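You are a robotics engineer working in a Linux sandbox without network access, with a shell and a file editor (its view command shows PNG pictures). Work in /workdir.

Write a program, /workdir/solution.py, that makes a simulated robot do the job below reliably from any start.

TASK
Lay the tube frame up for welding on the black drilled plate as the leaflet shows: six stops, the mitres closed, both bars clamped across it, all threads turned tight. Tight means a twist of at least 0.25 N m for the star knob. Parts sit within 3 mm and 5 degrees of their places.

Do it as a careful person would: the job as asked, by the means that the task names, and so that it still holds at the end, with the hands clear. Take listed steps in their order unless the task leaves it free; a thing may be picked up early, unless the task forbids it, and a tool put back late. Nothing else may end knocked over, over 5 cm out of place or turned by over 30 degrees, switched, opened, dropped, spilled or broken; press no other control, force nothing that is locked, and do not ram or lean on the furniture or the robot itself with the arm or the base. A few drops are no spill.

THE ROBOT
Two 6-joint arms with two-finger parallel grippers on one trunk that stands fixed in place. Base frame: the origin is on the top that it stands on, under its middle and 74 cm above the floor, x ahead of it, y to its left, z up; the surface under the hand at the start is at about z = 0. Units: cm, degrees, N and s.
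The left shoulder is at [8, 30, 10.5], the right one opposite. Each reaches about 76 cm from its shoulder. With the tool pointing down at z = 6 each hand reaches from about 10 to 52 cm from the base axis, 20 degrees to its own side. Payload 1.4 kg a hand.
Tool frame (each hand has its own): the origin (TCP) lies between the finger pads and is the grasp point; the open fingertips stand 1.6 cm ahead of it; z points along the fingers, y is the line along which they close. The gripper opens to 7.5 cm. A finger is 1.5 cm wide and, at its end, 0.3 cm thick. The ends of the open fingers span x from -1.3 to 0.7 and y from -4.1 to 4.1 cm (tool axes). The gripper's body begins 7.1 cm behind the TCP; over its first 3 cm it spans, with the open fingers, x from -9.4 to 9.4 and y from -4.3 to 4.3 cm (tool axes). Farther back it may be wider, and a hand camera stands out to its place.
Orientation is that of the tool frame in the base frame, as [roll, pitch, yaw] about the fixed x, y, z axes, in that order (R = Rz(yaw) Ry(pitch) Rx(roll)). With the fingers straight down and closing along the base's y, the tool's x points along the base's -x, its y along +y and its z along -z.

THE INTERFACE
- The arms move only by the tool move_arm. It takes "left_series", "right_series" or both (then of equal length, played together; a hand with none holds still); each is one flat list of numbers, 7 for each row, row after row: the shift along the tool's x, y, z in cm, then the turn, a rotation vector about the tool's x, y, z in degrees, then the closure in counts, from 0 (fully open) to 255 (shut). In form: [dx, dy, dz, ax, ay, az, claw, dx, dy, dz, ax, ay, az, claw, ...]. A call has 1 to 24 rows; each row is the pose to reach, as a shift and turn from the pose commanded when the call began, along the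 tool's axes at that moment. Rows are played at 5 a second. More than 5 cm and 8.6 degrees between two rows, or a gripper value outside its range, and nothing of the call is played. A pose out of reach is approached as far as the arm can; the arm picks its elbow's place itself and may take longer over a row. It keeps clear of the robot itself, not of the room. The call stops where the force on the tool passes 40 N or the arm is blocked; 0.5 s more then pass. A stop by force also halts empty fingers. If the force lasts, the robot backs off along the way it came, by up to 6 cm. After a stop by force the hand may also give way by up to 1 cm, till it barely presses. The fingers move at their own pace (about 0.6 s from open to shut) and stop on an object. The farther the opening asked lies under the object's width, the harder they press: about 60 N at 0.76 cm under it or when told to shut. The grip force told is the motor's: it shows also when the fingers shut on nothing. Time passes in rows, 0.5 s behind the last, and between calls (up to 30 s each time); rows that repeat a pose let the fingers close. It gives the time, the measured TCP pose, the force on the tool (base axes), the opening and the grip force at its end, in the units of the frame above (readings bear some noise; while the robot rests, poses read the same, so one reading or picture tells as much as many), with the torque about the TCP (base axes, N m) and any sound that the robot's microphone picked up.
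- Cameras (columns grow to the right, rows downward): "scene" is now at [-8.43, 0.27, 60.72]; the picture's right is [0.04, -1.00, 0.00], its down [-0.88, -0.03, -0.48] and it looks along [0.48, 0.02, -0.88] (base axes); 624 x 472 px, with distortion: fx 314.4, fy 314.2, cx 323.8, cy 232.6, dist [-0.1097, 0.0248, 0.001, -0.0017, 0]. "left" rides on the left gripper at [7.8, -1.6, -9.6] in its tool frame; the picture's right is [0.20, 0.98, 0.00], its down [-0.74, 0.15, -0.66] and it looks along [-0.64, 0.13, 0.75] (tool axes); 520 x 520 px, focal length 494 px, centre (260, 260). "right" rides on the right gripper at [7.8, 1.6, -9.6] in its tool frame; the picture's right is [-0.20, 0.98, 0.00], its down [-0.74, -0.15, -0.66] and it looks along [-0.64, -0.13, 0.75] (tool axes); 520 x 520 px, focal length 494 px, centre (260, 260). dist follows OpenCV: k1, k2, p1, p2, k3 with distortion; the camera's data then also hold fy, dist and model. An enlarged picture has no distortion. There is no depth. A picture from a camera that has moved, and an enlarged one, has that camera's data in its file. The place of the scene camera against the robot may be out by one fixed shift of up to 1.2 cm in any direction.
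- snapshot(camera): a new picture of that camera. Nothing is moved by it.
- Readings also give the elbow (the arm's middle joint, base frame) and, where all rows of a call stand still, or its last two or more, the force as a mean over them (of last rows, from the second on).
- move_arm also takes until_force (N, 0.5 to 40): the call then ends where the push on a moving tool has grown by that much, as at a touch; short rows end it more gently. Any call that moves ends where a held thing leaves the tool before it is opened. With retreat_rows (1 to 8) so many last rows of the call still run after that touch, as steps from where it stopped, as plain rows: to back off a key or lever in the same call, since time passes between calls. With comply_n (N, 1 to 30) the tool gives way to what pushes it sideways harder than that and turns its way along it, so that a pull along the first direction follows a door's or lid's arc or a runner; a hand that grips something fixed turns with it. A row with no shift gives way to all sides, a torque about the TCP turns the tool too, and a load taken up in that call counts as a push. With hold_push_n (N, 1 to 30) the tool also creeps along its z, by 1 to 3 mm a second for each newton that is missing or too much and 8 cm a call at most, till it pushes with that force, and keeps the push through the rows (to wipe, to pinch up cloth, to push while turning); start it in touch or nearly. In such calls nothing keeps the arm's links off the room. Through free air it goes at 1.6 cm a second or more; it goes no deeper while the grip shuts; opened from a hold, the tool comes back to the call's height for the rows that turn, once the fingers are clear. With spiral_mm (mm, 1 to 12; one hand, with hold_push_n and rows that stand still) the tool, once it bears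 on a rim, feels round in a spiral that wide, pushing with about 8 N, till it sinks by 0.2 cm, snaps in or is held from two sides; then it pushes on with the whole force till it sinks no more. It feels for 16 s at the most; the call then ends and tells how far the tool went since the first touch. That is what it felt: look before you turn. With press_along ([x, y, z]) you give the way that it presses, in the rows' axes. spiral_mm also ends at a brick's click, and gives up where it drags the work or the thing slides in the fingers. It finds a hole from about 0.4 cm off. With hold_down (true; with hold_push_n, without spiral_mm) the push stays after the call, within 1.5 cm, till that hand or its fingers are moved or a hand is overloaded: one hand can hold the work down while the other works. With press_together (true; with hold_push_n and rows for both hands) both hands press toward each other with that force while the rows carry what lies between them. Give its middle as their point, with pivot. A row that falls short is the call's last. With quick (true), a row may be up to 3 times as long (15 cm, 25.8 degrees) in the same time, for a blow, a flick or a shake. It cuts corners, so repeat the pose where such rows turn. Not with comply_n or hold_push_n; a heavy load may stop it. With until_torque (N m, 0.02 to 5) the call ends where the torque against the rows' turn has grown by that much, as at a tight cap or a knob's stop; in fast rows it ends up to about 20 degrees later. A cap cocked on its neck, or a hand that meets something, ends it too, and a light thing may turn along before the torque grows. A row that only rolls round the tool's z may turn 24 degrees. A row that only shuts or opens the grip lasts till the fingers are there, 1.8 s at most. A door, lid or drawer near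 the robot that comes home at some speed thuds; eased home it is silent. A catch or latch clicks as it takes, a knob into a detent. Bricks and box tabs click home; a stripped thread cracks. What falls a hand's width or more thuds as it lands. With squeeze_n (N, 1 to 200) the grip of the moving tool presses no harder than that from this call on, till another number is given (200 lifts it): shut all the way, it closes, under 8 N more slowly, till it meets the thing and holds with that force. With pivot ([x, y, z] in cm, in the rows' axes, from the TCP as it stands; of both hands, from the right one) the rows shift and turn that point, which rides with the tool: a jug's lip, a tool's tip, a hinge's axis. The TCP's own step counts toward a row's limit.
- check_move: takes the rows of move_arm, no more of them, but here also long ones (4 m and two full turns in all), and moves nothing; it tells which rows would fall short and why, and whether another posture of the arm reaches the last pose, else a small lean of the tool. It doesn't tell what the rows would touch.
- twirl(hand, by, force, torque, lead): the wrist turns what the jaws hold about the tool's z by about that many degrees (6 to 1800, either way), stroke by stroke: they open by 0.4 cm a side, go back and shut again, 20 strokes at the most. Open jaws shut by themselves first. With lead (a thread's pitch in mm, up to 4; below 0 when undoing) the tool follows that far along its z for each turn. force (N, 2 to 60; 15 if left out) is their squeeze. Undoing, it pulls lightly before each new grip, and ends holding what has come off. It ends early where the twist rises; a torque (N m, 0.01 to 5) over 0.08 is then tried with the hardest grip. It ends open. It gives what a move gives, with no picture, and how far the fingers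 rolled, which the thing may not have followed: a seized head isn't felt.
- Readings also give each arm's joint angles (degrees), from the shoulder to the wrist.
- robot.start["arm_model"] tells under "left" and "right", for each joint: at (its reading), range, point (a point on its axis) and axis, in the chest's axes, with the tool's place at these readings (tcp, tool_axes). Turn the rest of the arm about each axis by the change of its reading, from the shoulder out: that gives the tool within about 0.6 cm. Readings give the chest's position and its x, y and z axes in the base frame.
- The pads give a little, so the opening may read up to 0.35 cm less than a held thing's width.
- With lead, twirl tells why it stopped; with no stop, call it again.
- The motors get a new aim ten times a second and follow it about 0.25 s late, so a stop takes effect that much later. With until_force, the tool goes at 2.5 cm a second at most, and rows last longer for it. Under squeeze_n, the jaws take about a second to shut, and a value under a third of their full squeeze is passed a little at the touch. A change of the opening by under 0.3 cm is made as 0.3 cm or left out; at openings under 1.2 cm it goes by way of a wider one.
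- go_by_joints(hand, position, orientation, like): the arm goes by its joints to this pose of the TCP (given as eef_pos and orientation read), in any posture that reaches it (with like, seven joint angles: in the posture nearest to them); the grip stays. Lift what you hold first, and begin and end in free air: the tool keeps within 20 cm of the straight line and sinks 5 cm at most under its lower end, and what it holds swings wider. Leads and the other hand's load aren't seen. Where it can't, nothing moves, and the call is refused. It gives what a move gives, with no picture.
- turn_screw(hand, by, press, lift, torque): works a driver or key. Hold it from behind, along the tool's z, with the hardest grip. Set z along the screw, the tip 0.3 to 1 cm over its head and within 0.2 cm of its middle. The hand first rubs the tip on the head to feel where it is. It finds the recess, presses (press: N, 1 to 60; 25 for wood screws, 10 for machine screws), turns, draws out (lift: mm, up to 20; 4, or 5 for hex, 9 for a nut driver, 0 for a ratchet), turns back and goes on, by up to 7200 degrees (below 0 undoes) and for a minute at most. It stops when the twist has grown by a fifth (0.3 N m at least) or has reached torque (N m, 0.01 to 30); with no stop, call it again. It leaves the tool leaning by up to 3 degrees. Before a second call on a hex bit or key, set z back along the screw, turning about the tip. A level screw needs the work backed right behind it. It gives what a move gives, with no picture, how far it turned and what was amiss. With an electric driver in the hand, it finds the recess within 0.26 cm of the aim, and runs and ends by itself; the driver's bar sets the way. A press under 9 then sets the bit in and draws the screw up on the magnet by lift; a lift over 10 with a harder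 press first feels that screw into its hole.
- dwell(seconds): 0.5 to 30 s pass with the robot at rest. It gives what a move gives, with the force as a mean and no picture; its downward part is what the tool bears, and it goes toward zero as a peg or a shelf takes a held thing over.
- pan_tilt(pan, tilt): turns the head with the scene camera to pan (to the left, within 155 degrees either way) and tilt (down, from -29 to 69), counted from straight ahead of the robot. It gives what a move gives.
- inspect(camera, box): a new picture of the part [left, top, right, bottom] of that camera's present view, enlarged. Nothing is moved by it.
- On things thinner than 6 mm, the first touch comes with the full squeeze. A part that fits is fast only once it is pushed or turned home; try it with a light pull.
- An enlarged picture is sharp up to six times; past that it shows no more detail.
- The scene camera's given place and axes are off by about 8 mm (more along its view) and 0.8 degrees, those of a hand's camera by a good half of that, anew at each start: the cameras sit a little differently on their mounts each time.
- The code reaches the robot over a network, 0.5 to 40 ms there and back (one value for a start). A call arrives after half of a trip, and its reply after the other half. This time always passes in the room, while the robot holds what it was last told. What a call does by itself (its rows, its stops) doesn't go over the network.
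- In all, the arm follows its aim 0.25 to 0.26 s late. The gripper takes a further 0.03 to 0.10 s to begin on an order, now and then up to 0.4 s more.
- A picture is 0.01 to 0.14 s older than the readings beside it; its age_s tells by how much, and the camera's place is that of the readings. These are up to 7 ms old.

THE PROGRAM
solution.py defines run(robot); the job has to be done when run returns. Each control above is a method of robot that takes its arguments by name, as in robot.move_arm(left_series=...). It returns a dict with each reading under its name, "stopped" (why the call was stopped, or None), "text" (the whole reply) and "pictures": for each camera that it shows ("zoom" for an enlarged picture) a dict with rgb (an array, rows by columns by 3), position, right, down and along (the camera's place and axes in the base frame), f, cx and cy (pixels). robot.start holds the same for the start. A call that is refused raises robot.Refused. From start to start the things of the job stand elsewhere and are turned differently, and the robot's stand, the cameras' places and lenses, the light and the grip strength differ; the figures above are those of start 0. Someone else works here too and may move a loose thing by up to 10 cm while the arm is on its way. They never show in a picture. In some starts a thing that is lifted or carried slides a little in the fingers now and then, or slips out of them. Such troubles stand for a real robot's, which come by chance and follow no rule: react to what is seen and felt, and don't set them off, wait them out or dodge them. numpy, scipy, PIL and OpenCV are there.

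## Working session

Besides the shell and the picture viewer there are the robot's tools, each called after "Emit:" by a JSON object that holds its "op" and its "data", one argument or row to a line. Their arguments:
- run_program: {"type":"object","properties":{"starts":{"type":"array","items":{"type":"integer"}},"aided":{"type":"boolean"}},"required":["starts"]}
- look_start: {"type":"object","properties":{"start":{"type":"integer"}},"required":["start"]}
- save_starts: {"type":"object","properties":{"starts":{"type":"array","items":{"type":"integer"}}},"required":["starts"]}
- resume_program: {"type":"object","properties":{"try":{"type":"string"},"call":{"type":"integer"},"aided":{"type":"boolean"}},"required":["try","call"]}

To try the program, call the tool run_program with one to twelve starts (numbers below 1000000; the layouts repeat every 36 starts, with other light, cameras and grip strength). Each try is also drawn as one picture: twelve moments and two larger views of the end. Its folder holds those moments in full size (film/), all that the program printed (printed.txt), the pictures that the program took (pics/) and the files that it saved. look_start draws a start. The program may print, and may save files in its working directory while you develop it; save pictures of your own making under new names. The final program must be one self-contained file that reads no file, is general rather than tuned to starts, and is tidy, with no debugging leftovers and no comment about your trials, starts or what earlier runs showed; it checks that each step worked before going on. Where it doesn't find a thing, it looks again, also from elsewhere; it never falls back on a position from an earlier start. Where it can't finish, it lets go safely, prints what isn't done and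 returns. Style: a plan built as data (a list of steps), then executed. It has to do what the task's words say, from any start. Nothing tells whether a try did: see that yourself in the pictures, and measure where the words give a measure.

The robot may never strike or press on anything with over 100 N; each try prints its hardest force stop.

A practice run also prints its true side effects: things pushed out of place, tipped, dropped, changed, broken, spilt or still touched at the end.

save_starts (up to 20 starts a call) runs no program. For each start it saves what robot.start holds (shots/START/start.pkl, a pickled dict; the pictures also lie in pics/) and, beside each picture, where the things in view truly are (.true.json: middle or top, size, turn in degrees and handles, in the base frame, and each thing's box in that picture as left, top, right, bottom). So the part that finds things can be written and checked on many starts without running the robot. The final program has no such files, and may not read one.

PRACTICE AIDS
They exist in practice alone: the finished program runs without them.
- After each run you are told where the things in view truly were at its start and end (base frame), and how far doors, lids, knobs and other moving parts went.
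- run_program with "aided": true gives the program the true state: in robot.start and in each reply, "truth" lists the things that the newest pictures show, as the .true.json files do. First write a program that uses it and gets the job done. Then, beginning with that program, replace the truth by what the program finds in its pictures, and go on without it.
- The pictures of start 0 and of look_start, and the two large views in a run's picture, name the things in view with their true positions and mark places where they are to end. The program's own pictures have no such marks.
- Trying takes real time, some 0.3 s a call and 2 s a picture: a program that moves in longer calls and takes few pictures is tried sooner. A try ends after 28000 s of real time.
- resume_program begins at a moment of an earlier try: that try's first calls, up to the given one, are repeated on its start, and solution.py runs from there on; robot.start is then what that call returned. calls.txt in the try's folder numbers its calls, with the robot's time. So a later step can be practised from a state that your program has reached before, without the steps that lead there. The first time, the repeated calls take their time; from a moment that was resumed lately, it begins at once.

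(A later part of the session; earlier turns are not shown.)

```bash
cd /workdir/dev; cat parts/f_arm.py parts/g_room.py
```

```text
# ---------------------------------------------------------------- an arm
# The readings come from the motors. Where the tool truly is follows from them by a model with these errors: the
# foot's pose (6), the joints' zeros (6), the camera's seat (6), the joints' give under load (6) and their play (6).

ERROR_SPREAD = np.array([1.2, 1.2, 1, 0.7, 0.7, 1, 0.01, 0.7, 0.9, 2, 2, 2.5, 0.3, 0.3, 0.6, 0.35, 0.35, 0.35,
                         0.01, 0.03, 0.06, 0.1, 0.15, 0.01, 0.04, 0.02, 0.02, 0.02, 0.03, 0.03])
GIVE = np.array([0, 0.06, 0.18, 0.3, 0.5, 0])
PLAY = np.array([0.13, 0.03, 0.02, 0.02, 0.05, 0.05])
FRICTION = np.array([0.17, 0.65, 0.5, 0.42, 0.35, 0.33])
SOFTNESS = np.array([0.72, 0.72, 0.72, 5.7, 5.7, 5.7])
NO_LOAD = np.zeros(6)
RUN_UP = 1.2
PARKED = np.array([146.0, 40.0, 30.0, 60.0, 0.0, 0.0])
CAMERA_AXES = np.array([(0.2025, 0.979, 0), (-0.738, 0.153, -0.657), (-0.6435, 0.133, 0.754)]).T
LINK_SKINS = [skin_of(corners, 2.5) for corners in LINK_SLABS]
LINK_SKINS[1] = LINK_SKINS[1][LINK_SKINS[1][:, 2] > 12]


class Setback(Exception):
    """A step has not worked out this time."""


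class Barred(Setback):
    """The robot would not let the hand go where it was meant to; nothing has been touched."""


def camera_seat(side):
    mirror = np.array([1, SIDES[side], 1])
    axes = CAMERA_AXES * mirror[:, None] * (SIDES[side], 1, 1)
    return pose((7.8, -1.6, -9.6) * mirror, Rotation.from_matrix(axes).as_matrix())


@lru_cache(None)
def hand_skin(opening, spacing):
    slabs = hand_slabs(opening)
    return np.vstack([skin_of(corners, spacing if k < 2 else 2.0) for k, corners in enumerate(slabs)])


def carried(frames, points):
    """The points as each of the frames carries them."""
    return points @ np.swapaxes(frames[..., :3, :3], -1, -2) + frames[..., None, :3, 3]


class Arm:
    """Moves one arm by poses in the plate's frame; held is the part in its fingers, placed in the tool frame."""

    def __init__(self, robot, side, base):
        self.robot, self.side, self.base = robot, side, base
        self.errors, self.certainty = np.zeros(len(ERROR_SPREAD)), np.diag(ERROR_SPREAD ** -2.0)
        self.sightings = []
        self.way, self.trim, self.push = np.zeros(6), np.zeros(6), np.zeros(3)
        self.held, self.claw, self.aim, self.adrift, self.other = None, 0, None, False, None
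        self.note(robot.start)

    def note(self, reply):
        """Takes the joint angles that agree best with a reply's rounded angles and its pose."""
        self.reply, sign = reply, SIDES[self.side]
        self.opening = reply[self.side + "_opening"]
        pan, shoulder, _, elbow, wrist, swing, roll = reply[self.side + "_joint angles"]
        told = np.array([-sign * pan, shoulder, elbow, wrist, sign * (swing - 90), sign * roll])
        rotation = Rotation.from_euler("xyz", reply[self.side + "_orientation"], degrees=True).as_matrix()
        back = inverse(pose(reply[self.side + "_eef_pos"], rotation))
        misses = step_of(back @ forward(self.side, told + np.eye(7, 6, -1) * 0.01)) / np.repeat([0.012, 0.045], 3)
        slope = (misses[1:] - misses[0]).T / 0.01
        self.q = told - np.linalg.solve(slope.T @ slope + np.eye(6) / 0.035 ** 2, slope.T @ misses[0])
        return reply

    @property
    def load(self):
        """The held part's middle, and its weight together with what the room pushes back."""
        centre, mass = (self.held.middle, self.held.kind.mass) if self.held else (0 * Z, 0.0)
        return np.append(centre, mass * GRAVITY - self.push @ self.base[:3, :3])

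    @property
    def posture(self):
        """The readings without the play that the joints have taken up."""
        return self.q - (PLAY + self.errors[24:]) * self.way

    def foot(self, errors):
        return self.base @ nudge_about(pose(arm_foot(self.side)), errors)

    def bend(self, q, way, load, errors):
        """What the joints truly stand beyond their readings."""
        return errors[6:12] + (GIVE + errors[18:24]) * joint_loads(self.side, q, load) - (PLAY + errors[24:]) * way

    def true_links(self, q):
        return [self.foot(self.errors) @ frame
                for frame in links(self.side, q + self.bend(q, self.way, self.load, self.errors))]

    def camera_at(self, q, way, load, errors):
        tool = self.foot(errors) @ forward(self.side, q + self.bend(q, way, load, errors))
        return tool @ camera_seat(self.side) @ nudge(errors[12:18])

    @property
    def tool(self):
        return self.true_links(self.q)[-1]

    @property
    def camera(self):
        return self.camera_at(self.q, self.way, self.load, self.errors)

    def joints_at(self, tools):
        """The postures at which the tool stands in these poses."""
        true = joints_for(self.side, inverse(self.foot(self.errors)) @ tools)
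        return true - self.bend(true - self.errors[6:12], 0, self.load, self.errors)

    def joints_near(self, tools, room=0.5, leans=(2, -2, 4, -4, 7, -7, 10, -10, 14, -14)):
        """The same, but where the reach ends the tool leans about its TCP, by the first angle that leaves that room."""
        postures = self.joints_at(tools)
        axes = np.cross(unit((tools[:, :3, 3] - apply(self.base, arm_foot(self.side))) * (1, 1, 0)), Z)
        for lean in leans:
            short = np.flatnonzero(joint_room(postures) < room)
            if len(short):
                leaned = tools[short]
                leaned[:, :3, :3] = Rotation.from_rotvec(axes[short] * math.radians(lean)).as_matrix() @ leaned[:, :3, :3]
                leaned = self.joints_at(leaned)
                better = joint_room(leaned) >= room
                postures[short[better]] = leaned[better]
        return postures

    @property
    def parked(self):
        return PARKED * (SIDES[self.side], 1, 1, 1, 1, 1)

    @property
    def is_parked(self):
        return np.abs(self.q - self.parked).max() < 4

    def solids(self, q=None):
        frames = self.true_links(self.q if q is None else q)
        pieces = [(frames[-1], corners) for corners in hand_slabs(self.opening)] + list(zip(frames, LINK_SLABS))
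        return [moved(solid(corners), frame) for frame, corners in pieces]

    def look(self, screens):
        view = View(self.robot.snapshot(camera=self.side)["pictures"][self.side])
        view.frame = self.camera
        view.screens = screens + self.solids()[:2]
        return view

    def learn(self, view, anchor):
        """Fits the errors anew, with one more view whose camera has been found from the plate's holes."""
        doubt = inverse(view.certainty)[:6, :6] + np.diag(np.repeat([0.03, 0.07], 3) ** 2)
        self.sightings.append((self.q, self.way, self.load, pose(anchor), view.frame, np.linalg.cholesky(inverse(doubt)).T))
        q, way, load, pivot, frame, weight = (np.array(column) for column in zip(*self.sightings))
        back, ahead = inverse(pivot), inverse(frame) @ pivot

        def residual(errors):
            return np.einsum("nij,nj->ni", weight, step_of(back @ self.camera_at(q, way, load, errors) @ ahead)).ravel()

        for scale in (30, 5, 1) if len(q) < 12 else (1,):
            self.errors, self.certainty = solve(residual, self.errors, ERROR_SPREAD * scale ** 0.5, scale, 4)
        self.misfits = np.linalg.norm(residual(self.errors).reshape(-1, 6), axis=1)

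    # ------------------------------------------------------------ moving

    def rejoin(self):
        """Makes the commanded pose known, which a call that ended by itself leaves open."""
        self.aim = forward(self.side, self.q)
        angles = Rotation.from_matrix(self.aim[:3, :3]).as_euler("xyz", degrees=True)
        try:
            self.note(self.robot.go_by_joints(hand=self.side, position=self.aim[:3, 3].tolist(), orientation=angles.tolist(),
                                              like=list(self.reply[self.side + "_joint angles"])))
            self.adrift = False
        except self.robot.Refused:
            self.adrift = True

    def send(self, steps, **options):
        """Plays rows that are counted from the commanded pose; gives why they were cut short, if they were."""
        rows = np.column_stack([np.reshape(steps, (-1, 6)), np.full(len(steps), self.claw)])
        before = self.q
        reply = self.note(self.robot.move_arm(**{self.side + "_series": rows.ravel().tolist()}, **options))
        stopped = reply["stopped"] or "out of reach" in reply["text"] and "out of reach"
        if stopped:
            self.aim = None
            self.other.aim = None if reply["stopped"] else self.other.aim
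            self.way = np.where(np.abs(self.q - before) > 0.1, np.sign(self.q - before), self.way)
        elif self.aim is not None:
            self.aim = self.aim @ nudge(rows[-1])
        return stopped

    def play(self, orders, **options):
        """Commands these joint angles in turn; says whether it came to their end, which only until_torque may prevent."""
        if self.aim is None:
            self.rejoin()
        orders = np.vstack([joints_for(self.side, self.aim), np.clip(orders, JOINT_LOW - 1.5, JOINT_HIGH + 1.5)])
        tools = forward(self.side, orders)
        steps = np.linalg.norm(step_of(inverse(tools[:-1]) @ tools[1:]).reshape(-1, 2, 3), axis=2)
        counts = (steps / (4.4, 7.8) / (3 if options.get("quick") else 1)).max(1).astype(int) + 1
        orders = np.vstack([np.linspace(start, end, count + 1)[1:] for start, end, count in zip(orders, orders[1:], counts)])
        for chunk in np.split(orders, range(24, len(orders), 24)):
            if self.aim is None:
                self.rejoin()
            stopped = self.send(step_of(inverse(self.aim) @ forward(self.side, chunk)), **options)
            if stopped == "out of reach" and gap(*forward(self.side, np.array([self.q, chunk[-1]])))[0] < 1.5:
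                continue
            if stopped and "torque" in stopped and "until_torque" in options:
                return False
            if stopped:
                raise Setback(f"the {self.side} arm was stopped: {stopped}")
        return True

    def follow(self, path, **options):
        """Takes the joints along a path of postures, each led by its friction, its play and its sag under the load."""
        path, ways, last = np.array(path), [], self.posture
        for q in path:
            moving = np.abs(q - last) > 0.1
            self.way, last = np.where(moving, np.sign(q - last), self.way), np.where(moving, q, last)
            ways.append(self.way)
        sag = SOFTNESS * torques_of(links(self.side, path), 6, self.load[:3], self.load[3:])
        return self.play(path + self.trim - sag + (FRICTION + PLAY + self.errors[24:]) * ways, **options)

    def swing(self, goal):
        """Goes straight by the joints."""
        if self.adrift:
            self.rejoin()
        self.trim = np.zeros(6)
        fine = forward(self.side, np.linspace(self.q, goal, 41))
        steps = step_of(inverse(fine[:-1]) @ fine[1:]) / np.repeat([3.2, 6.5], 3)
        count = math.ceil(40 * np.linalg.norm(steps.reshape(-1, 3), axis=1).max())
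        self.follow(np.linspace(self.posture, goal, max(count, 1) + 1)[1:])

    def line(self, poses, stride):
        """Postures along straight lines from the first of the poses through the others."""
        tools = []
        for start, goal in zip(poses, poses[1:]):
            distance, angle = gap(start, goal)
            count = max(1, math.ceil(distance / stride), math.ceil(angle / 5))
            tools += [between(start, goal, (k + 1) / count) for k in range(count)]
        path = self.joints_near(np.array(tools))
        if joint_room(path).min() < -1:
            raise Setback(f"a pose is out of the {self.side} arm's reach")
        return path

    def slide(self, goal, stride=1.0):
        self.follow(self.line([self.tool, goal], stride))

    def stroke(self, mark, up=Z, onward=(), stride=0.4):
        """Comes down through the pose mark, and on through others, with every joint under way so that none sticks."""
        start = shifted(mark, RUN_UP * up)
        before, run_up = self.line([self.tool, start], 1.5), self.line([start, mark], 0.3)
        way = np.where(np.abs(run_up[-1] - run_up[-2]) > 0.03, np.sign(run_up[-1] - run_up[-2]), 1)
        aside = -way * np.maximum(0, 0.9 - way * (run_up[-1] - before[-1]))
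        self.follow([*before + aside * np.linspace(0, 1, len(before) + 1)[1:, None], before[-1] + aside,
                     *run_up + aside * np.linspace(1, 0, len(run_up) + 1)[1:, None],
                     *(self.line([mark, *onward], stride) if onward else [])])

    def allows(self, path):
        """Whether the robot's guard against meeting itself lets the arm go to the end of a path."""
        if self.aim is None:
            self.rejoin()
        rows = np.column_stack([step_of(inverse(self.aim) @ forward(self.side, path)), np.full(len(path), self.claw)])
        return "would meet" not in self.robot.check_move(**{self.side + "_series": rows.ravel().tolist()})["text"]

    def take_up(self, goal):
        """Notes by how much the joints have missed a pose in free air, for the next moves at this place."""
        self.trim += np.clip(0.7 * (self.joints_near(goal[None])[0] - self.posture), -0.8, 0.8)

    def relax(self):
        """Tells the joints to be where they are, so that the hand presses on nothing."""
        self.push = np.zeros(3)
        self.play([self.q] * 2)

    def set_fingers(self, opening, rows=4, **options):
        self.claw = round(255 * (1 - opening / FULL_OPENING))
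        self.send(np.zeros((rows, 6)), **options)

    # ------------------------------------------------------------ finding a way

    def clearances(self, path, solids, opening=None):
        """For each posture, its distance from each of the solids and from the arm's own foot and upper arm."""
        if len(path) > 60:
            return in_batches(lambda postures: self.clearances(postures, solids, opening), path, 60)
        frames = self.true_links(path)
        skin = hand_skin(round(opening or self.opening, 1), 1.2)
        if self.held:
            skin = np.vstack([skin, apply(self.held.frame, self.held.kind.skin)])
        hand = carried(frames[-1], skin)
        points = np.concatenate([hand] + [carried(frames[k], LINK_SKINS[k]) for k in (1, 2, 3)], 1)
        own = [distance_to([solid(LINK_SLABS[k])], (hand - frames[k][:, None, :3, 3]) @ frames[k][:, :3, :3]) for k in (0, 1)]
        return np.stack([distance_to([planes], points).min(1) for planes in solids] + [far.min(1) for far in own], 1)

    def find_way(self, goal, solids, margin):
        """Postures that lead to the goal; near either end the margin narrows to the room there is."""
        ends = np.array([self.q, goal])
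        room, tools = self.clearances(ends, solids), forward(self.side, ends)

        def free(path):
            steps = step_of(inverse(tools)[:, None] @ forward(self.side, path))
            away = np.linalg.norm(steps[..., :3], axis=2) + 0.1 * np.linalg.norm(steps[..., 3:], axis=2)
            needed = np.minimum(margin, (room[:, None] - 0.3 + 0.12 * away[..., None]).min(0))
            return (self.clearances(path, solids) > needed).all(1)

        def passable(first, second):
            count = 3 + int(np.abs((second - first) * JOINT_WEIGHTS).sum() / 3)
            path = np.linspace(first, second, count)[1:-1]
            return free(path[::4]).all() and free(path).all()

        if passable(*ends):
            return [goal]
        dice = np.random.default_rng(0)
        for count in (60, 400):
            nodes = np.vstack([ends + (0, -rise, -rise * fold, 0, 0, 0) for rise in (8, 18, 32) for fold in (-0.7, 0, 0.7)]
                              + [(pan, *posture, 0, roll) for pan in ends[:, 0] for roll in ends[:, 5] for posture in TUCKS]
                              + [ends[0] + dice.random((count, 6)) * (goal - self.q) + dice.normal(0, 1, (count, 6)) * SCATTER])
            nodes = nodes[joint_room(nodes) > 0]
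            nodes = np.vstack([ends, nodes[free(nodes)]])
            lengths = np.linalg.norm((nodes[:, None] - nodes) * JOINT_WEIGHTS, axis=2) + 6
            lengths[0, 1] = lengths[1, 0] = np.inf
            checked = set()
            for _ in range(2 * count):
                total, before = dijkstra(lengths, indices=1, return_predecessors=True)
                if np.isinf(total[0]):
                    break
                route = [0]
                while route[-1] != 1:
                    route.append(before[route[-1]])
                for a, b in zip(route, route[1:]):
                    if (a, b) not in checked and not passable(nodes[a], nodes[b]):
                        lengths[a, b] = lengths[b, a] = np.inf
                        break
                    checked.add((a, b))
                else:
                    return nodes[route[1:]]
        raise Setback(f"no free way for the {self.side} arm")


JOINT_WEIGHTS = np.array([1, 1, 0.8, 0.5, 0.5, 0.3])
SCATTER = np.array([15, 22, 22, 22, 15, 25])
TUCKS = [(-20, 105, 60), (-40, 110, 70), (-10, 75, 70), (10, 55, 70), (-30, 70, 80), (-45, 130, 80), (0, 40, 60)]


# ---------------------------------------------------------------- the bench

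TABLE = np.array([[0, 0, 1.0, 0]])
CLUTTER = np.array([[0, 0, 1.0, -5.5]])
WALL = np.array([[-1.0, 0, 0, 42]])
NEXT_TABLES = [solid(slab((-36, 60), (75 * sign, 200 * sign), (-5, 30))) for sign in (-1, 1)]
WIDE_DOUBT = np.array([2.0, 2.0, 1.5, 3.0, 3.0, 3.0])
FINE_DOUBT = np.array([0.3, 0.3, 0.3, 0.5, 0.5, 0.5])
SEARCH_GRID = level_grid(ZONE_LOW, ZONE_HIGH, 0.5, 1 / 1.5).reshape(-1, 3)
SEARCH_GRID[on_plate(SEARCH_GRID), 2] += PLATE_TOP


class Head:
    """The scene camera; fix takes its told poses into the plate's frame."""

    def __init__(self, robot):
        self.robot = robot
        self.wide = View(robot.start["pictures"]["scene"])
        self.fix = inverse(rough_plate(self.wide)[0])

    def enlarged(self, box):
        view = View(self.robot.inspect(camera="scene", box=[int(edge) for edge in box])["pictures"]["zoom"])
        view.frame = self.fix @ view.told
        return view

    def zoom(self, point, reach):
        """An enlarged picture of what lies within reach of a point."""
        self.wide.frame = self.fix @ self.wide.told
        size = np.array([self.wide.width, self.wide.height])
        half = size / 2 * np.clip(2.2 * reach * self.wide.scale_at(point) / self.wide.height, 1 / 6, 1)
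        middle = np.clip(self.wide.project(point), half, size - half)
        return self.enlarged([*middle - half, *middle + half])

    def panorama(self):
        width, height = self.wide.width, self.wide.height
        tiles = [self.enlarged([left, top, left + width // 3, top + height // 3])
                 for top in np.linspace(0.06, 0.66, 3) * height for left in np.linspace(0, width * 2 // 3, 4)]
        view = stitch(self.wide, tiles, 3)
        view.frame = self.fix @ view.told
        return view

    def register(self, view, doubt):
        if fit_holes(view, PLATE_TOP * Z, doubt) < 8:
            return False
        self.fix = view.frame @ inverse(view.told)
        return True


class Bench:
    """What is known of the work place, all in the plate's frame."""

    def __init__(self, robot):
        self.robot = robot
        self.head = Head(robot)
        self.loose, self.placed, self.tight = [], {}, set()
        self.failures, self.phantoms, self.carry = [], [], None
        self.dice = np.random.default_rng(0)
        view = self.head.panorama()
        if not self.head.register(view, WIDE_DOUBT):
            raise Setback("the drilled plate is not to be seen")
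        self.base = base_from(view)
        self.arms = {side: Arm(robot, side, self.base) for side in SIDES}
        self.arms["left"].other, self.arms["right"].other = self.arms["right"], self.arms["left"]
        self.fixtures = plate_solids() + stand_solids(self.base) + [find_leaflet(view)]
        self.take_stock(view)

    def parts(self):
        return self.loose + list(self.placed.values())

    def solids(self, without=()):
        return self.fixtures + [planes for part in self.parts() if part not in without for planes in part.solids]

    def arm_solids(self, without=None):
        return [planes for arm in self.arms.values() if arm is not without for planes in arm.solids()]

    def parked_solids(self, without=None):
        return [planes for arm in self.arms.values() if arm is not without for planes in arm.solids(arm.parked)]

    def tall_solids(self, arm):
        """The leaflet, the head's stand, what may stand on the next tables, and the other arm when it is parked."""
        return self.fixtures[:-4:-1] + NEXT_TABLES + self.parked_solids(arm)

    def screens(self):
        """What hides parts that lie loose; nothing is looked for behind the table's edge."""
        return self.fixtures + self.arm_solids() + [moved(solid(slab((-60, -4.5), (-120, 120), (-1, 6))), self.base)]

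    def empty_holes(self):
        return HOLES[distance_to([planes for part in self.parts() for planes in part.solids], HOLES + 0.3 * Z) > 0.7]

    def missing(self):
        """How many parts of each kind are not accounted for."""
        known = self.parts() + ([self.carry.part] if self.carry else [])
        counts = {kind: count - sum(part.kind is kind for part in known) for kind, count in (KIT | {BLOCK: 1}).items()}
        return {kind: count for kind, count in counts.items() if count > 0}

    def enrol(self, parts):
        """Adds the surest of these parts to the loose ones, as far as any are missing and there is room for them."""
        def doubted(part):
            return any(part.kind is other.kind and norm(part.middle - other.middle) < 1 for other in self.phantoms)

        for part in sorted(parts, key=lambda part: 0.25 * doubted(part) - part.merit):
            if (part.kind in self.missing() and distance_to(self.screens(), part.middle) > 0
                    and not any(overlap(part, other) or overlap(other, part) for other in self.parts())):
                self.loose.append(part)

    def take_stock(self, view):
        """Brings the list of loose parts up to date with a wide view."""
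        view.screens = self.screens()
        hidden = [part for part in self.loose if judge(Part(part.kind, part.frame), [view]).seen < 0.5
                  and part not in self.phantoms]
        self.loose, self.unseen = [], ~view.shows(SEARCH_GRID)
        for kinds in ((BLOCK, BAR), (LONG_TUBE, SHORT_TUBE, PIN, KNOB)):
            view.screens = self.screens() + [planes for part in self.parts() for planes in part.solids]
            found = find_parts(view, [kind for kind in kinds if kind in self.missing()], self.parts())
            self.enrol(found + [part for part in hidden if part.kind in kinds])
        trace("stock", [(part.kind.name[:6], *apply(inverse(self.base), part.middle).round(1).tolist(), round(part.tilt), round(float(part.merit), 2)) for part in self.loose],
              {kind.name: count for kind, count in self.missing().items()})

    def travel(self, arm, goal, without=()):
        """Takes an arm to a posture, round all that is known and well over what may lie unseen."""
        solids = self.solids(without) + self.arm_solids(arm) + [TABLE, CLUTTER, WALL, *NEXT_TABLES]
        for posture in arm.find_way(goal, solids, 2.0 if len(arm.sightings) > 3 else 4.5):
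            arm.swing(posture)

    def use(self, arm):
        """Parks every arm but this one."""
        for other in self.arms.values():
            if other is not arm and not other.is_parked:
                self.travel(other, other.parked)

    def sight_plate(self, arm, doubt=FINE_DOUBT, without=()):
        """A picture from the hand whose camera is found from the holes; it also tells of the arm's errors."""
        view = arm.look(self.solids(without))
        anchor = view.on_level(np.array([view.width * 0.5, view.height * 0.6]), PLATE_TOP)
        anchor[:2] = np.clip(anchor[:2], -PLATE_HALF, PLATE_HALF)
        expected = view.frame
        view.holes = fit_holes(view, anchor, doubt, self.empty_holes(), doubt is WIDE_DOUBT)
        if view.holes >= (4 if doubt is WIDE_DOUBT else 2):
            arm.learn(view, anchor)
        else:
            view.frame = expected
        return view

    def vantages(self, arm, aims, distance):
        """Free postures from which the hand's camera looks at one or another of these points."""
        shares = self.dice.uniform(-1, 1, (6000, 4))
        aims = self.dice.choice(aims, len(shares))
        tools = hinge(2, heading(aims - apply(self.base, arm_foot(arm.side))) + 105 * shares[:, 0]) \
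            @ hinge(1, -12 - 30 * shares[:, 1]) @ hinge(0, 25 * shares[:, 2]) @ pose(rotation=FINGERS_DOWN)
        sight = tools[:, :3, :3] @ (-0.5, 0, 0.87)
        tools[:, :3, 3] = aims - sight * (distance + 7 * shares[:, 3:]) - tools[:, :3, :3] @ (7.8, 0, -9.6)
        postures = arm.joints_at(tools)
        postures = postures[(joint_room(postures) > 3) & (sight[:, 2] < -0.45)][:400]
        return postures[arm.clearances(postures, self.solids() + [CLUTTER, WALL, *NEXT_TABLES]).min(1) > 4.5]

    def shown_from(self, arm, posture, points):
        """Which of the points the hand's camera would have well in view."""
        camera = arm.camera_at(posture, 0, NO_LOAD, arm.errors)
        right, down, along = apply(inverse(camera), points).T
        shown = (np.abs(right) < 0.43 * along) & (np.abs(down + 0.1 * along) < 0.33 * along) & (along < 55)
        column = moved(solid(LINK_SLABS[0]), arm.true_links(posture)[0])
        shown[shown] = ~screened(self.fixtures + [column], points[shown], camera[:3, 3], 0)
        return shown

    def search(self, kinds):
        """Looks for missing parts from the hands, first where the head cannot see."""
        free = distance_to(self.screens(), SEARCH_GRID + Z) > 0.7
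        points, unseen = SEARCH_GRID[free], self.unseen[free]
        beside = on_plate(points, 4) & ~on_plate(points)
        weights = 1.0 + 10 * unseen + 60 * beside * (unseen + 0.1)
        options = [(arm, posture, self.shown_from(arm, posture, points)) for arm in self.arms.values()
                   for aims, distance in ((points, 34), (points[beside], 28)) for posture in self.vantages(arm, aims, distance)[:120]]
        for _ in range(16):
            wanted = [kind for kind in self.missing() if kind in kinds]
            arm, posture, shown = max(options, key=lambda option: weights[option[2]].sum() * (1 if option[0].is_parked else 1.5))
            if not wanted or weights[shown].sum() < 30:
                break
            weights[shown] *= 0.05
            self.use(arm)
            self.travel(arm, posture)
            view = arm.look(self.screens() + self.solids())
            self.enrol([part for part in find_parts(view, wanted, self.parts()) if part.seen > 0.25 and part.merit > 0.55])
            trace("search", arm.side, view.on_level(view.centre, 0), {kind.name: count for kind, count in self.missing().items()})

    def calibrate(self, arm):
        """Looks at the plate from the postures that tell most about the arm's errors."""
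        self.use(arm)
        postures = self.vantages(arm, level_grid((-7, -12), (7, 12), PLATE_TOP, 1).reshape(-1, 3), 27)
        cameras = arm.camera_at(postures, 0, NO_LOAD, arm.errors)
        slopes = np.stack([step_of(inverse(cameras) @ arm.camera_at(postures, 0, NO_LOAD, arm.errors + 1e-3 * axis))
                           for axis in np.eye(len(arm.errors))], 2) / 1e-3 / np.repeat([0.04, 0.1], 3)[:, None]
        gains, unused = np.swapaxes(slopes, 1, 2) @ slopes, np.ones(len(postures), bool)
        for _ in range(min(16, len(postures))):
            choice = np.where(unused, np.linalg.slogdet(arm.certainty + gains)[1], -np.inf).argmax()
            unused[choice] = False
            self.travel(arm, postures[choice])
            self.sight_plate(arm, WIDE_DOUBT)
            if len(arm.sightings) >= 9 and np.sort(arm.misfits)[7] < 8:
                return
        raise Setback(f"the {arm.side} hand's camera does not find the plate")
```

```bash
cd /workdir/dev; cat parts/h_grips.py
```

```text
# ---------------------------------------------------------------- choosing grips

HOVER = 4.8
PICK_GAPS = (1.4, 0.85, 0.55, 0.35)
RELEASE_GAP = 0.4
RELAY_COST = 30.0
STOP_HEIGHT = 3.2
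DIP = 5.0
WINDING_STEP = 7.2
TUBE_TOP = PLATE_TOP + 2.5
BAR_TOP = TUBE_TOP + 1.4
SLOTS = {
    PIN: [flat_pose(x, y, PLATE_TOP - PIN_SHANK, 0) for x, y in ((-10, -10), (-10, 10), (10, -10), (10, 10), (0, -15), (0, 15))],
    LONG_TUBE: [flat_pose(7.45 * sign, 0, PLATE_TOP, 90 * sign) for sign in (-1, 1)],
    SHORT_TUBE: [flat_pose(0, 12.45 * sign, PLATE_TOP, 90 + 90 * sign) for sign in (-1, 1)],
    BAR: [flat_pose(*stud, TUBE_TOP, 0) for stud in STUDS],
    KNOB: [flat_pose(*stud, BAR_TOP, 0) for stud in STUDS],
}


class Handling:
    """The ways to hold a kind of part: tool poses in its frame with their costs, and the turns that leave it the same."""

    def __init__(self, width, entry, spins, styles):
        self.width, self.entry = width, entry
        self.spins = hinge(2, np.arange(spins) * 360 / spins)
        self.grips, self.costs = (np.array(column) for column in zip(*styles))


def tip_drop(lean):
    """How far the lowest corner of a leaning finger lies under the TCP."""
    lean = math.radians(lean)
    return FINGER_TIP * math.cos(lean) + max(0.7 * math.sin(lean), -0.5 * math.sin(lean))


def beam_styles(kind, offsets, yaws):
    return [(tool_pose((offset, 0, clear + tip_drop(lean)), yaw, lean), (lean / 25) ** 2 + (offset / 2.4) ** 2 + 2 * clear)
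            for offset in offsets for yaw in yaws for lean in (-25, -12, 0, 10, 20, 30, 40) for clear in (0.3, 0.4 * kind.size[2])]


def round_styles(leans, lows):
    return [(tool_pose((0, 0, low + tip_drop(lean)), 0, lean), (lean / 25) ** 2 + 1.5 * (low - lows[0]))
            for lean in leans for low in lows]


def lying_styles():
    """Grips with the fingertips, which keep off the table beside a lying pin: across its head, or by its two ends."""
    styles = [(hinge(0, side, PIN.middle) @ tool_pose(0.85 * Z, 0), 6.0) for side in (-90, 90)]
    for lean in (-118, -110, -100, -90, -75, -60, -52, -46, -42, 58, 63, 70, 80, 90, 105, 120, 132):
        slant = lean - math.copysign(90, lean)
        back = (tip_drop(slant) - 0.9) / math.cos(math.radians(slant))
        styles += [(tool_pose(level * Z, 0, lean) @ pose(-back * Z), cost) for level, cost in ((4.0, 5.0), (2.5, 10.0))]
    return styles


HANDLING = {
    PIN: Handling(2.4, 2.8, 24, round_styles((-40, -25, -12, 0, 12, 25, 33, 40, 50, 60), (2.6, 3.4, 4.2)) + lying_styles()),
    LONG_TUBE: Handling(2.5, 3.8, 1, beam_styles(LONG_TUBE, (-9, -6, -4, -2, 0, 2, 4, 6, 9), (0, 180))),
    SHORT_TUBE: Handling(2.5, 3.8, 1, beam_styles(SHORT_TUBE, (-4.2, -3.6, -3, 0, 3, 3.6, 4.2), (0, 180))),
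    BAR: Handling(2.6, 3.0, 2, beam_styles(BAR, (-6.5, -4, -2, 0, 2, 4, 6.5), (0,))),
    KNOB: Handling(3.9, 1.6, 24, round_styles((-25, -12, 0, 12, 25, 33, 40), (0.7, 1.5))),
}


def span(kind, grips):
    """The width between the pads, for tool poses in the part's frame."""
    return np.where(np.abs(grips[..., 2, 1]) > 0.7, kind.size[2], HANDLING[kind].width)


@dataclass
class Reach:
    """For each style of grip, how an arm best holds a part in one place: the cost, the tool pose and the opening."""
    cost: np.ndarray
    tool: np.ndarray
    opening: np.ndarray


@dataclass
class Carry:
    cost: float
    arm: Arm
    part: Part
    style: int
    grasp: np.ndarray
    opening: float
    slot: np.ndarray
    release: np.ndarray
    number: int = None
    setbacks: int = 0


def way_out(tools):
    """The direction nearest to straight up in which the open fingers slide off a part."""
    across = tools[..., :3, 1]
    return unit(Z - across * across[..., 2:])


def raised(tools, height):
    tools = tools.copy()
    tools[..., :3, 3] += height * way_out(tools)
    return tools


def over_table(tools):
    """Whether the fingertips, the rails and the camera all keep over the table."""
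    corners = np.array([(0.7, 0, FINGER_TIP), (-0.5, 0, FINGER_TIP), (-9.4, 0, -4.3), (9.6, 0, -9.2)])
    return (carried(tools, corners)[..., 2].min(-1) > 0.1) & (np.abs(tools[..., 2, 1]) < 0.62)


def strain(arm, tools, straight):
    """Cost of the postures for these poses, from which the hand must rise straight by so much and then to a hover."""
    room = joint_room(arm.joints_at(tools)) - 2
    able = room > 0
    if able.any():
        room[able] = np.minimum(room[able], joint_room(arm.joints_at(raised(tools[able], straight))) - 1)
        room[able] *= joint_room(arm.joints_near(raised(tools[able], HOVER + 0.5))) > 0
    return np.where(room > 0, 12 / (np.abs(room) + 3), np.inf)


def winding_path(arm, tool, axis):
    """Postures in which the hand turns clockwise from a pose about an upright axis, half a turn at most.

    Far out it leans a little, to leave the wrist room.
    """
    tools = pose(axis) @ hinge(2, np.arange(25) * -WINDING_STEP) @ pose(-axis) @ tool
    path = arm.joints_near(tools, 3.0, np.arange(0.5, 5.1, 0.5))
    return path[np.minimum.accumulate(joint_room(path)) > 2]


def finger_room(opening, solids, tools):
    """The room that the hand has to spare in these poses, among solids and over the table."""
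    skin = hand_skin(opening, 0.45)
    points = carried(tools, skin)
    extra = 0.5 * (skin[:, 2] < -4)
    return np.minimum((distance_to(solids, points) - extra).min(1), (points[..., 2] - extra).min(1) * 2) - 0.15


def reach_for(bench, arm, kind, frame, gaps, without=(), styles=True, skew=0.0):
    """How the arm can hold a part that lies in this frame, with one of these gaps beside each finger.

    With skew the hand leans sideways by so many degrees, and tips the part as it shuts.
    """
    handling = HANDLING[kind]
    tools = frame @ handling.spins @ nudge_about(pose(1.6 * kind.middle), skew * np.eye(6)[3]) @ handling.grips[:, None]
    widths = np.broadcast_to(span(kind, handling.grips)[:, None] + abs(skew) / 20, tools.shape[:2])
    cost, opening = np.full(widths.shape, np.inf), np.zeros(widths.shape)
    able = np.reshape(styles, (-1, 1)) & over_table(tools)
    cost[able] = strain(arm, tools[able], handling.entry if on_plate(frame[:3, 3]) else 1.5) + 10 * tools[able][:, 2, 1] ** 2
    for width in np.unique(widths[np.isfinite(cost)]):
        able = np.isfinite(cost) & (widths == width)
        near = [planes for planes in bench.solids(without) if distance_to([planes], apply(frame, kind.skin)).min() < 15]
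        spaces = np.minimum(gaps, (FULL_OPENING - width) / 2)
        rooms = np.array([in_batches(partial(finger_room, width + 2 * space, near), tools[able], 25) for space in spaces])
        costs = np.where(rooms > 0, 0.5 / (np.abs(rooms) + 0.05) + 1.5 / spaces[:, None], np.inf)
        cost[able] += costs.min(0) + abs(skew) / 8
        opening[able] = width + 2 * spaces[costs.argmin(0)]
    able = np.isfinite(cost)
    if able.any():
        far = np.min([arm.clearances(arm.joints_near(raised(tools[able], height)), bench.tall_solids(arm), np.median(opening[able]))
                      for height in (0, HOVER)], 0)
        cost[able] += np.where((far[:, 0] > 0.2) & (far.min(1) > -1.2), 5 * ramp(far.min(1), 4, 1) + 12 * ramp(far.min(1), 1.5, -1.2), np.inf)
    if on_plate(frame[:3, 3]):
        holes = carried(inverse(tools @ camera_seat(arm.side)), bench.empty_holes())
        slopes = holes[..., :2] / np.abs(holes[..., 2:])
        cost += 6 / (1 + ((np.abs(slopes[..., 0]) < 0.45) & (np.abs(slopes[..., 1] - 0.13) < 0.33)).sum(-1))
    if kind is KNOB and frame[2, 3] > TUBE_TOP:
        steps = np.array([len(winding_path(arm, tool, frame[:3, 3])) for tool in raised(tools[able], 0.6)])
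        cost[able] += np.where(steps > 10, (25 - steps) / 2, np.inf)
    for failed in bench.failures:
        apart = step_of(inverse(failed) @ tools) / np.repeat([1.5, 15], 3)
        cost += 6 * np.exp(-(apart ** 2).sum(-1) / 2) + 10 * np.exp(-(apart ** 2).sum(-1) * 8)
    best = np.arange(len(cost)), cost.argmin(1)
    return Reach(cost[best], tools[best], opening[best])


def pick_reach(bench, arm, part):
    """A part that is in hand already can only be held as it is; a pin in a tight spot may be taken askew."""
    carry, count = bench.carry, len(HANDLING[part.kind].grips)
    if carry and carry.part is part:
        cost = np.where((np.arange(count) == carry.style) & (arm is carry.arm), 0.0, np.inf)
        return Reach(cost, np.tile(carry.grasp, (count, 1, 1)), np.full(count, carry.opening))
    reach = reach_for(bench, arm, part.kind, part.frame, PICK_GAPS, [part])
    if part.kind is PIN and part.tilt < 45 and not on_plate(part.middle) and reach.cost.min() > 9:
        for skew in (-33, -24, -12, 12, 24, 33):
            other = reach_for(bench, arm, PIN, part.frame, PICK_GAPS, [part], -HANDLING[PIN].grips[:, 2, 2] > 0.8, skew)
            better = other.cost < reach.cost
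            for mine, theirs in zip(vars(reach).values(), vars(other).values()):
                mine[better] = theirs[better]
    return reach


def place_reach(bench, arm, kind, slot, parts, styles=True):
    """Parts that lie in the slot already are no obstacles.

    A knob goes onto its stud from an upright hand, a beam from one whose camera looks down on it.
    """
    gone = [part for part in parts if overlap(part, Part(kind, slot))]
    if kind is not PIN and on_plate(slot[:3, 3]):
        upright, forward_lean = -HANDLING[kind].grips[:, 2, 2], HANDLING[kind].grips[:, 2, 0]
        styles = styles & (upright > 0.999 if kind is KNOB else forward_lean < 0.4)
    return reach_for(bench, arm, kind, slot, (RELEASE_GAP,), gone, styles)


def carry_of(arm, part, pick, place):
    cost = pick.cost + place.cost + HANDLING[part.kind].costs
    style = cost.argmin()
    slot = place.tool[style] @ inverse(HANDLING[part.kind].grips[style])
    return Carry(cost[style], arm, part, style, pick.tool[style], pick.opening[style], slot, place.tool[style])


def spots_for(bench, part):
    """Frames in which a part may be put by for a new grip: on the free table, and for a pin in a spare hole."""
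    kind = part.kind
    yaws = np.arange(0, 180 if kind is BAR else 1 if kind is KNOB else 360, 20.0)
    rest = hinge(1, 90, (-2.7, 0, 1.2)) if kind is PIN else np.eye(4)
    places = apply(bench.base, level_grid((6, -56), (56, 57), 0, 1 / 3).reshape(-1, 3))
    solids = bench.solids([part]) + bench.parked_solids()
    places = places[(distance_to(solids, places) > 4) & (np.abs(places[:, 1]) < 48)]
    frames = np.array([pose(place) for place in places])[:, None] @ hinge(2, yaws) @ rest
    frames = frames.reshape(-1, 4, 4)
    spine = np.outer(np.linspace(-0.5, 0.5, 9), kind.size * (X if kind.oblong else Z)) + kind.middle
    room = distance_to(solids, carried(frames, spine)).min(1) - kind.size[1] / 2
    frames, costs = frames[room > 1.5], 6 / room[room > 1.5] + 6 * (kind is PIN)
    if kind is PIN:
        spare = [pose(hole - PIN_SHANK * Z) for hole in bench.empty_holes()
                 if all(norm((hole - slot[:3, 3])[:2]) > 1 for slot in SLOTS[PIN])]
        frames, costs = np.concatenate([frames, spare]), np.append(costs, np.zeros(len(spare)))
    return frames, costs


def rough_costs(arm, kind, frames, style_costs):
    """What it costs at best to reach each of the frames with one of the cheapest styles, things around aside."""
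    handling = HANDLING[kind]
    spins = handling.spins[::max(1, len(handling.spins) // 8)]
    costs, tries = np.full(len(frames), np.inf), np.zeros(len(frames))
    for style in np.argsort(style_costs)[:np.isfinite(style_costs).sum()]:
        tools = frames[:, None] @ spins @ handling.grips[style]
        able = over_table(tools) & (np.abs(tools[..., 2, 1]) < 0.1) & (tries < (8 if kind.oblong else 3))[:, None]
        cost = np.full(able.shape, np.inf)
        cost[able] = strain(arm, tools[able], 1.5)
        costs, tries = np.minimum(costs, cost.min(1) + style_costs[style]), tries + able.any(1)
    return costs


def plan_relay(bench, part, picks, places):
    """A carry to a spot from which the part can go on into a slot, or failing that comes nearer to the plate."""
    kind, own = part.kind, HANDLING[part.kind].costs
    frames, costs = spots_for(bench, part)
    there = np.min([rough_costs(arm, kind, frames, pick.cost + own) for arm, pick in picks.items()], 0)
    onward = np.min([rough_costs(arm, kind, frames, place.cost + own) for (arm, _), place in places.items()], 0)
    nearer = 60 + np.linalg.norm(frames[:, :2, 3] - (-20, 0), axis=1) / 2
    rough = costs + there + np.minimum(onward, nearer)
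    options = []
    for spot in np.argsort(rough)[:30]:
        if np.isinf(rough[spot]) or sum(carry.cost < 60 for carry in options) >= 3:
            break
        carry = min((carry_of(arm, part, pick, place_reach(bench, arm, kind, frames[spot], [part], np.isfinite(pick.cost)))
                     for arm, pick in picks.items()), key=lambda carry: carry.cost)
        if np.isfinite(carry.cost):
            again = {arm: reach_for(bench, arm, kind, frames[spot], PICK_GAPS, [part]) for arm in picks}
            rest = min((again[arm].cost + place.cost + own).min() for (arm, _), place in places.items())
            carry.cost += costs[spot] + min(rest, nearer[spot])
            options.append(carry)
    return min(options, key=lambda carry: carry.cost, default=None)


def plan_carry(bench, kind):
    """The next carry of a part of this kind: into an open slot where one grip does it, else to a spot between."""
    parts = [bench.carry.part] if bench.carry else [part for part in bench.loose if part.kind is kind]
    numbers = [number for number in range(KIT[kind]) if (kind, number) not in bench.placed]
    arms = list(bench.arms.values())
    picks = {part: {arm: pick_reach(bench, arm, part) for arm in arms} for part in parts}
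    places = {(arm, number): place_reach(bench, arm, kind, SLOTS[kind][number], parts) for arm in arms for number in numbers}
    direct = [[min((carry_of(arm, part, picks[part][arm], places[arm, number]) for arm in arms), key=lambda carry: carry.cost)
               for number in numbers] for part in parts]
    for carry in (carry for row in direct for carry in row):
        blocked = any(overlap(other, Part(kind, carry.slot)) for other in parts if other is not carry.part)
        if blocked or bench.carry and bench.carry.setbacks >= 2:
            carry.cost = np.inf
    costs = np.array([[min(carry.cost, RELAY_COST) for carry in row] for row in direct]).reshape(len(parts), len(numbers))
    pairs = sorted(zip(*linear_sum_assignment(costs)), key=lambda pair: costs[pair])
    for row, column in pairs:
        carry = direct[row][column]
        carry.number = numbers[column]
        relay = plan_relay(bench, parts[row], picks[parts[row]], places) if carry.cost >= RELAY_COST else None
        if relay and relay.cost < carry.cost + 10:
            return relay
        if np.isfinite(carry.cost):
            return carry
    raise Setback(f"no {kind.name} is found that can be gripped")
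```

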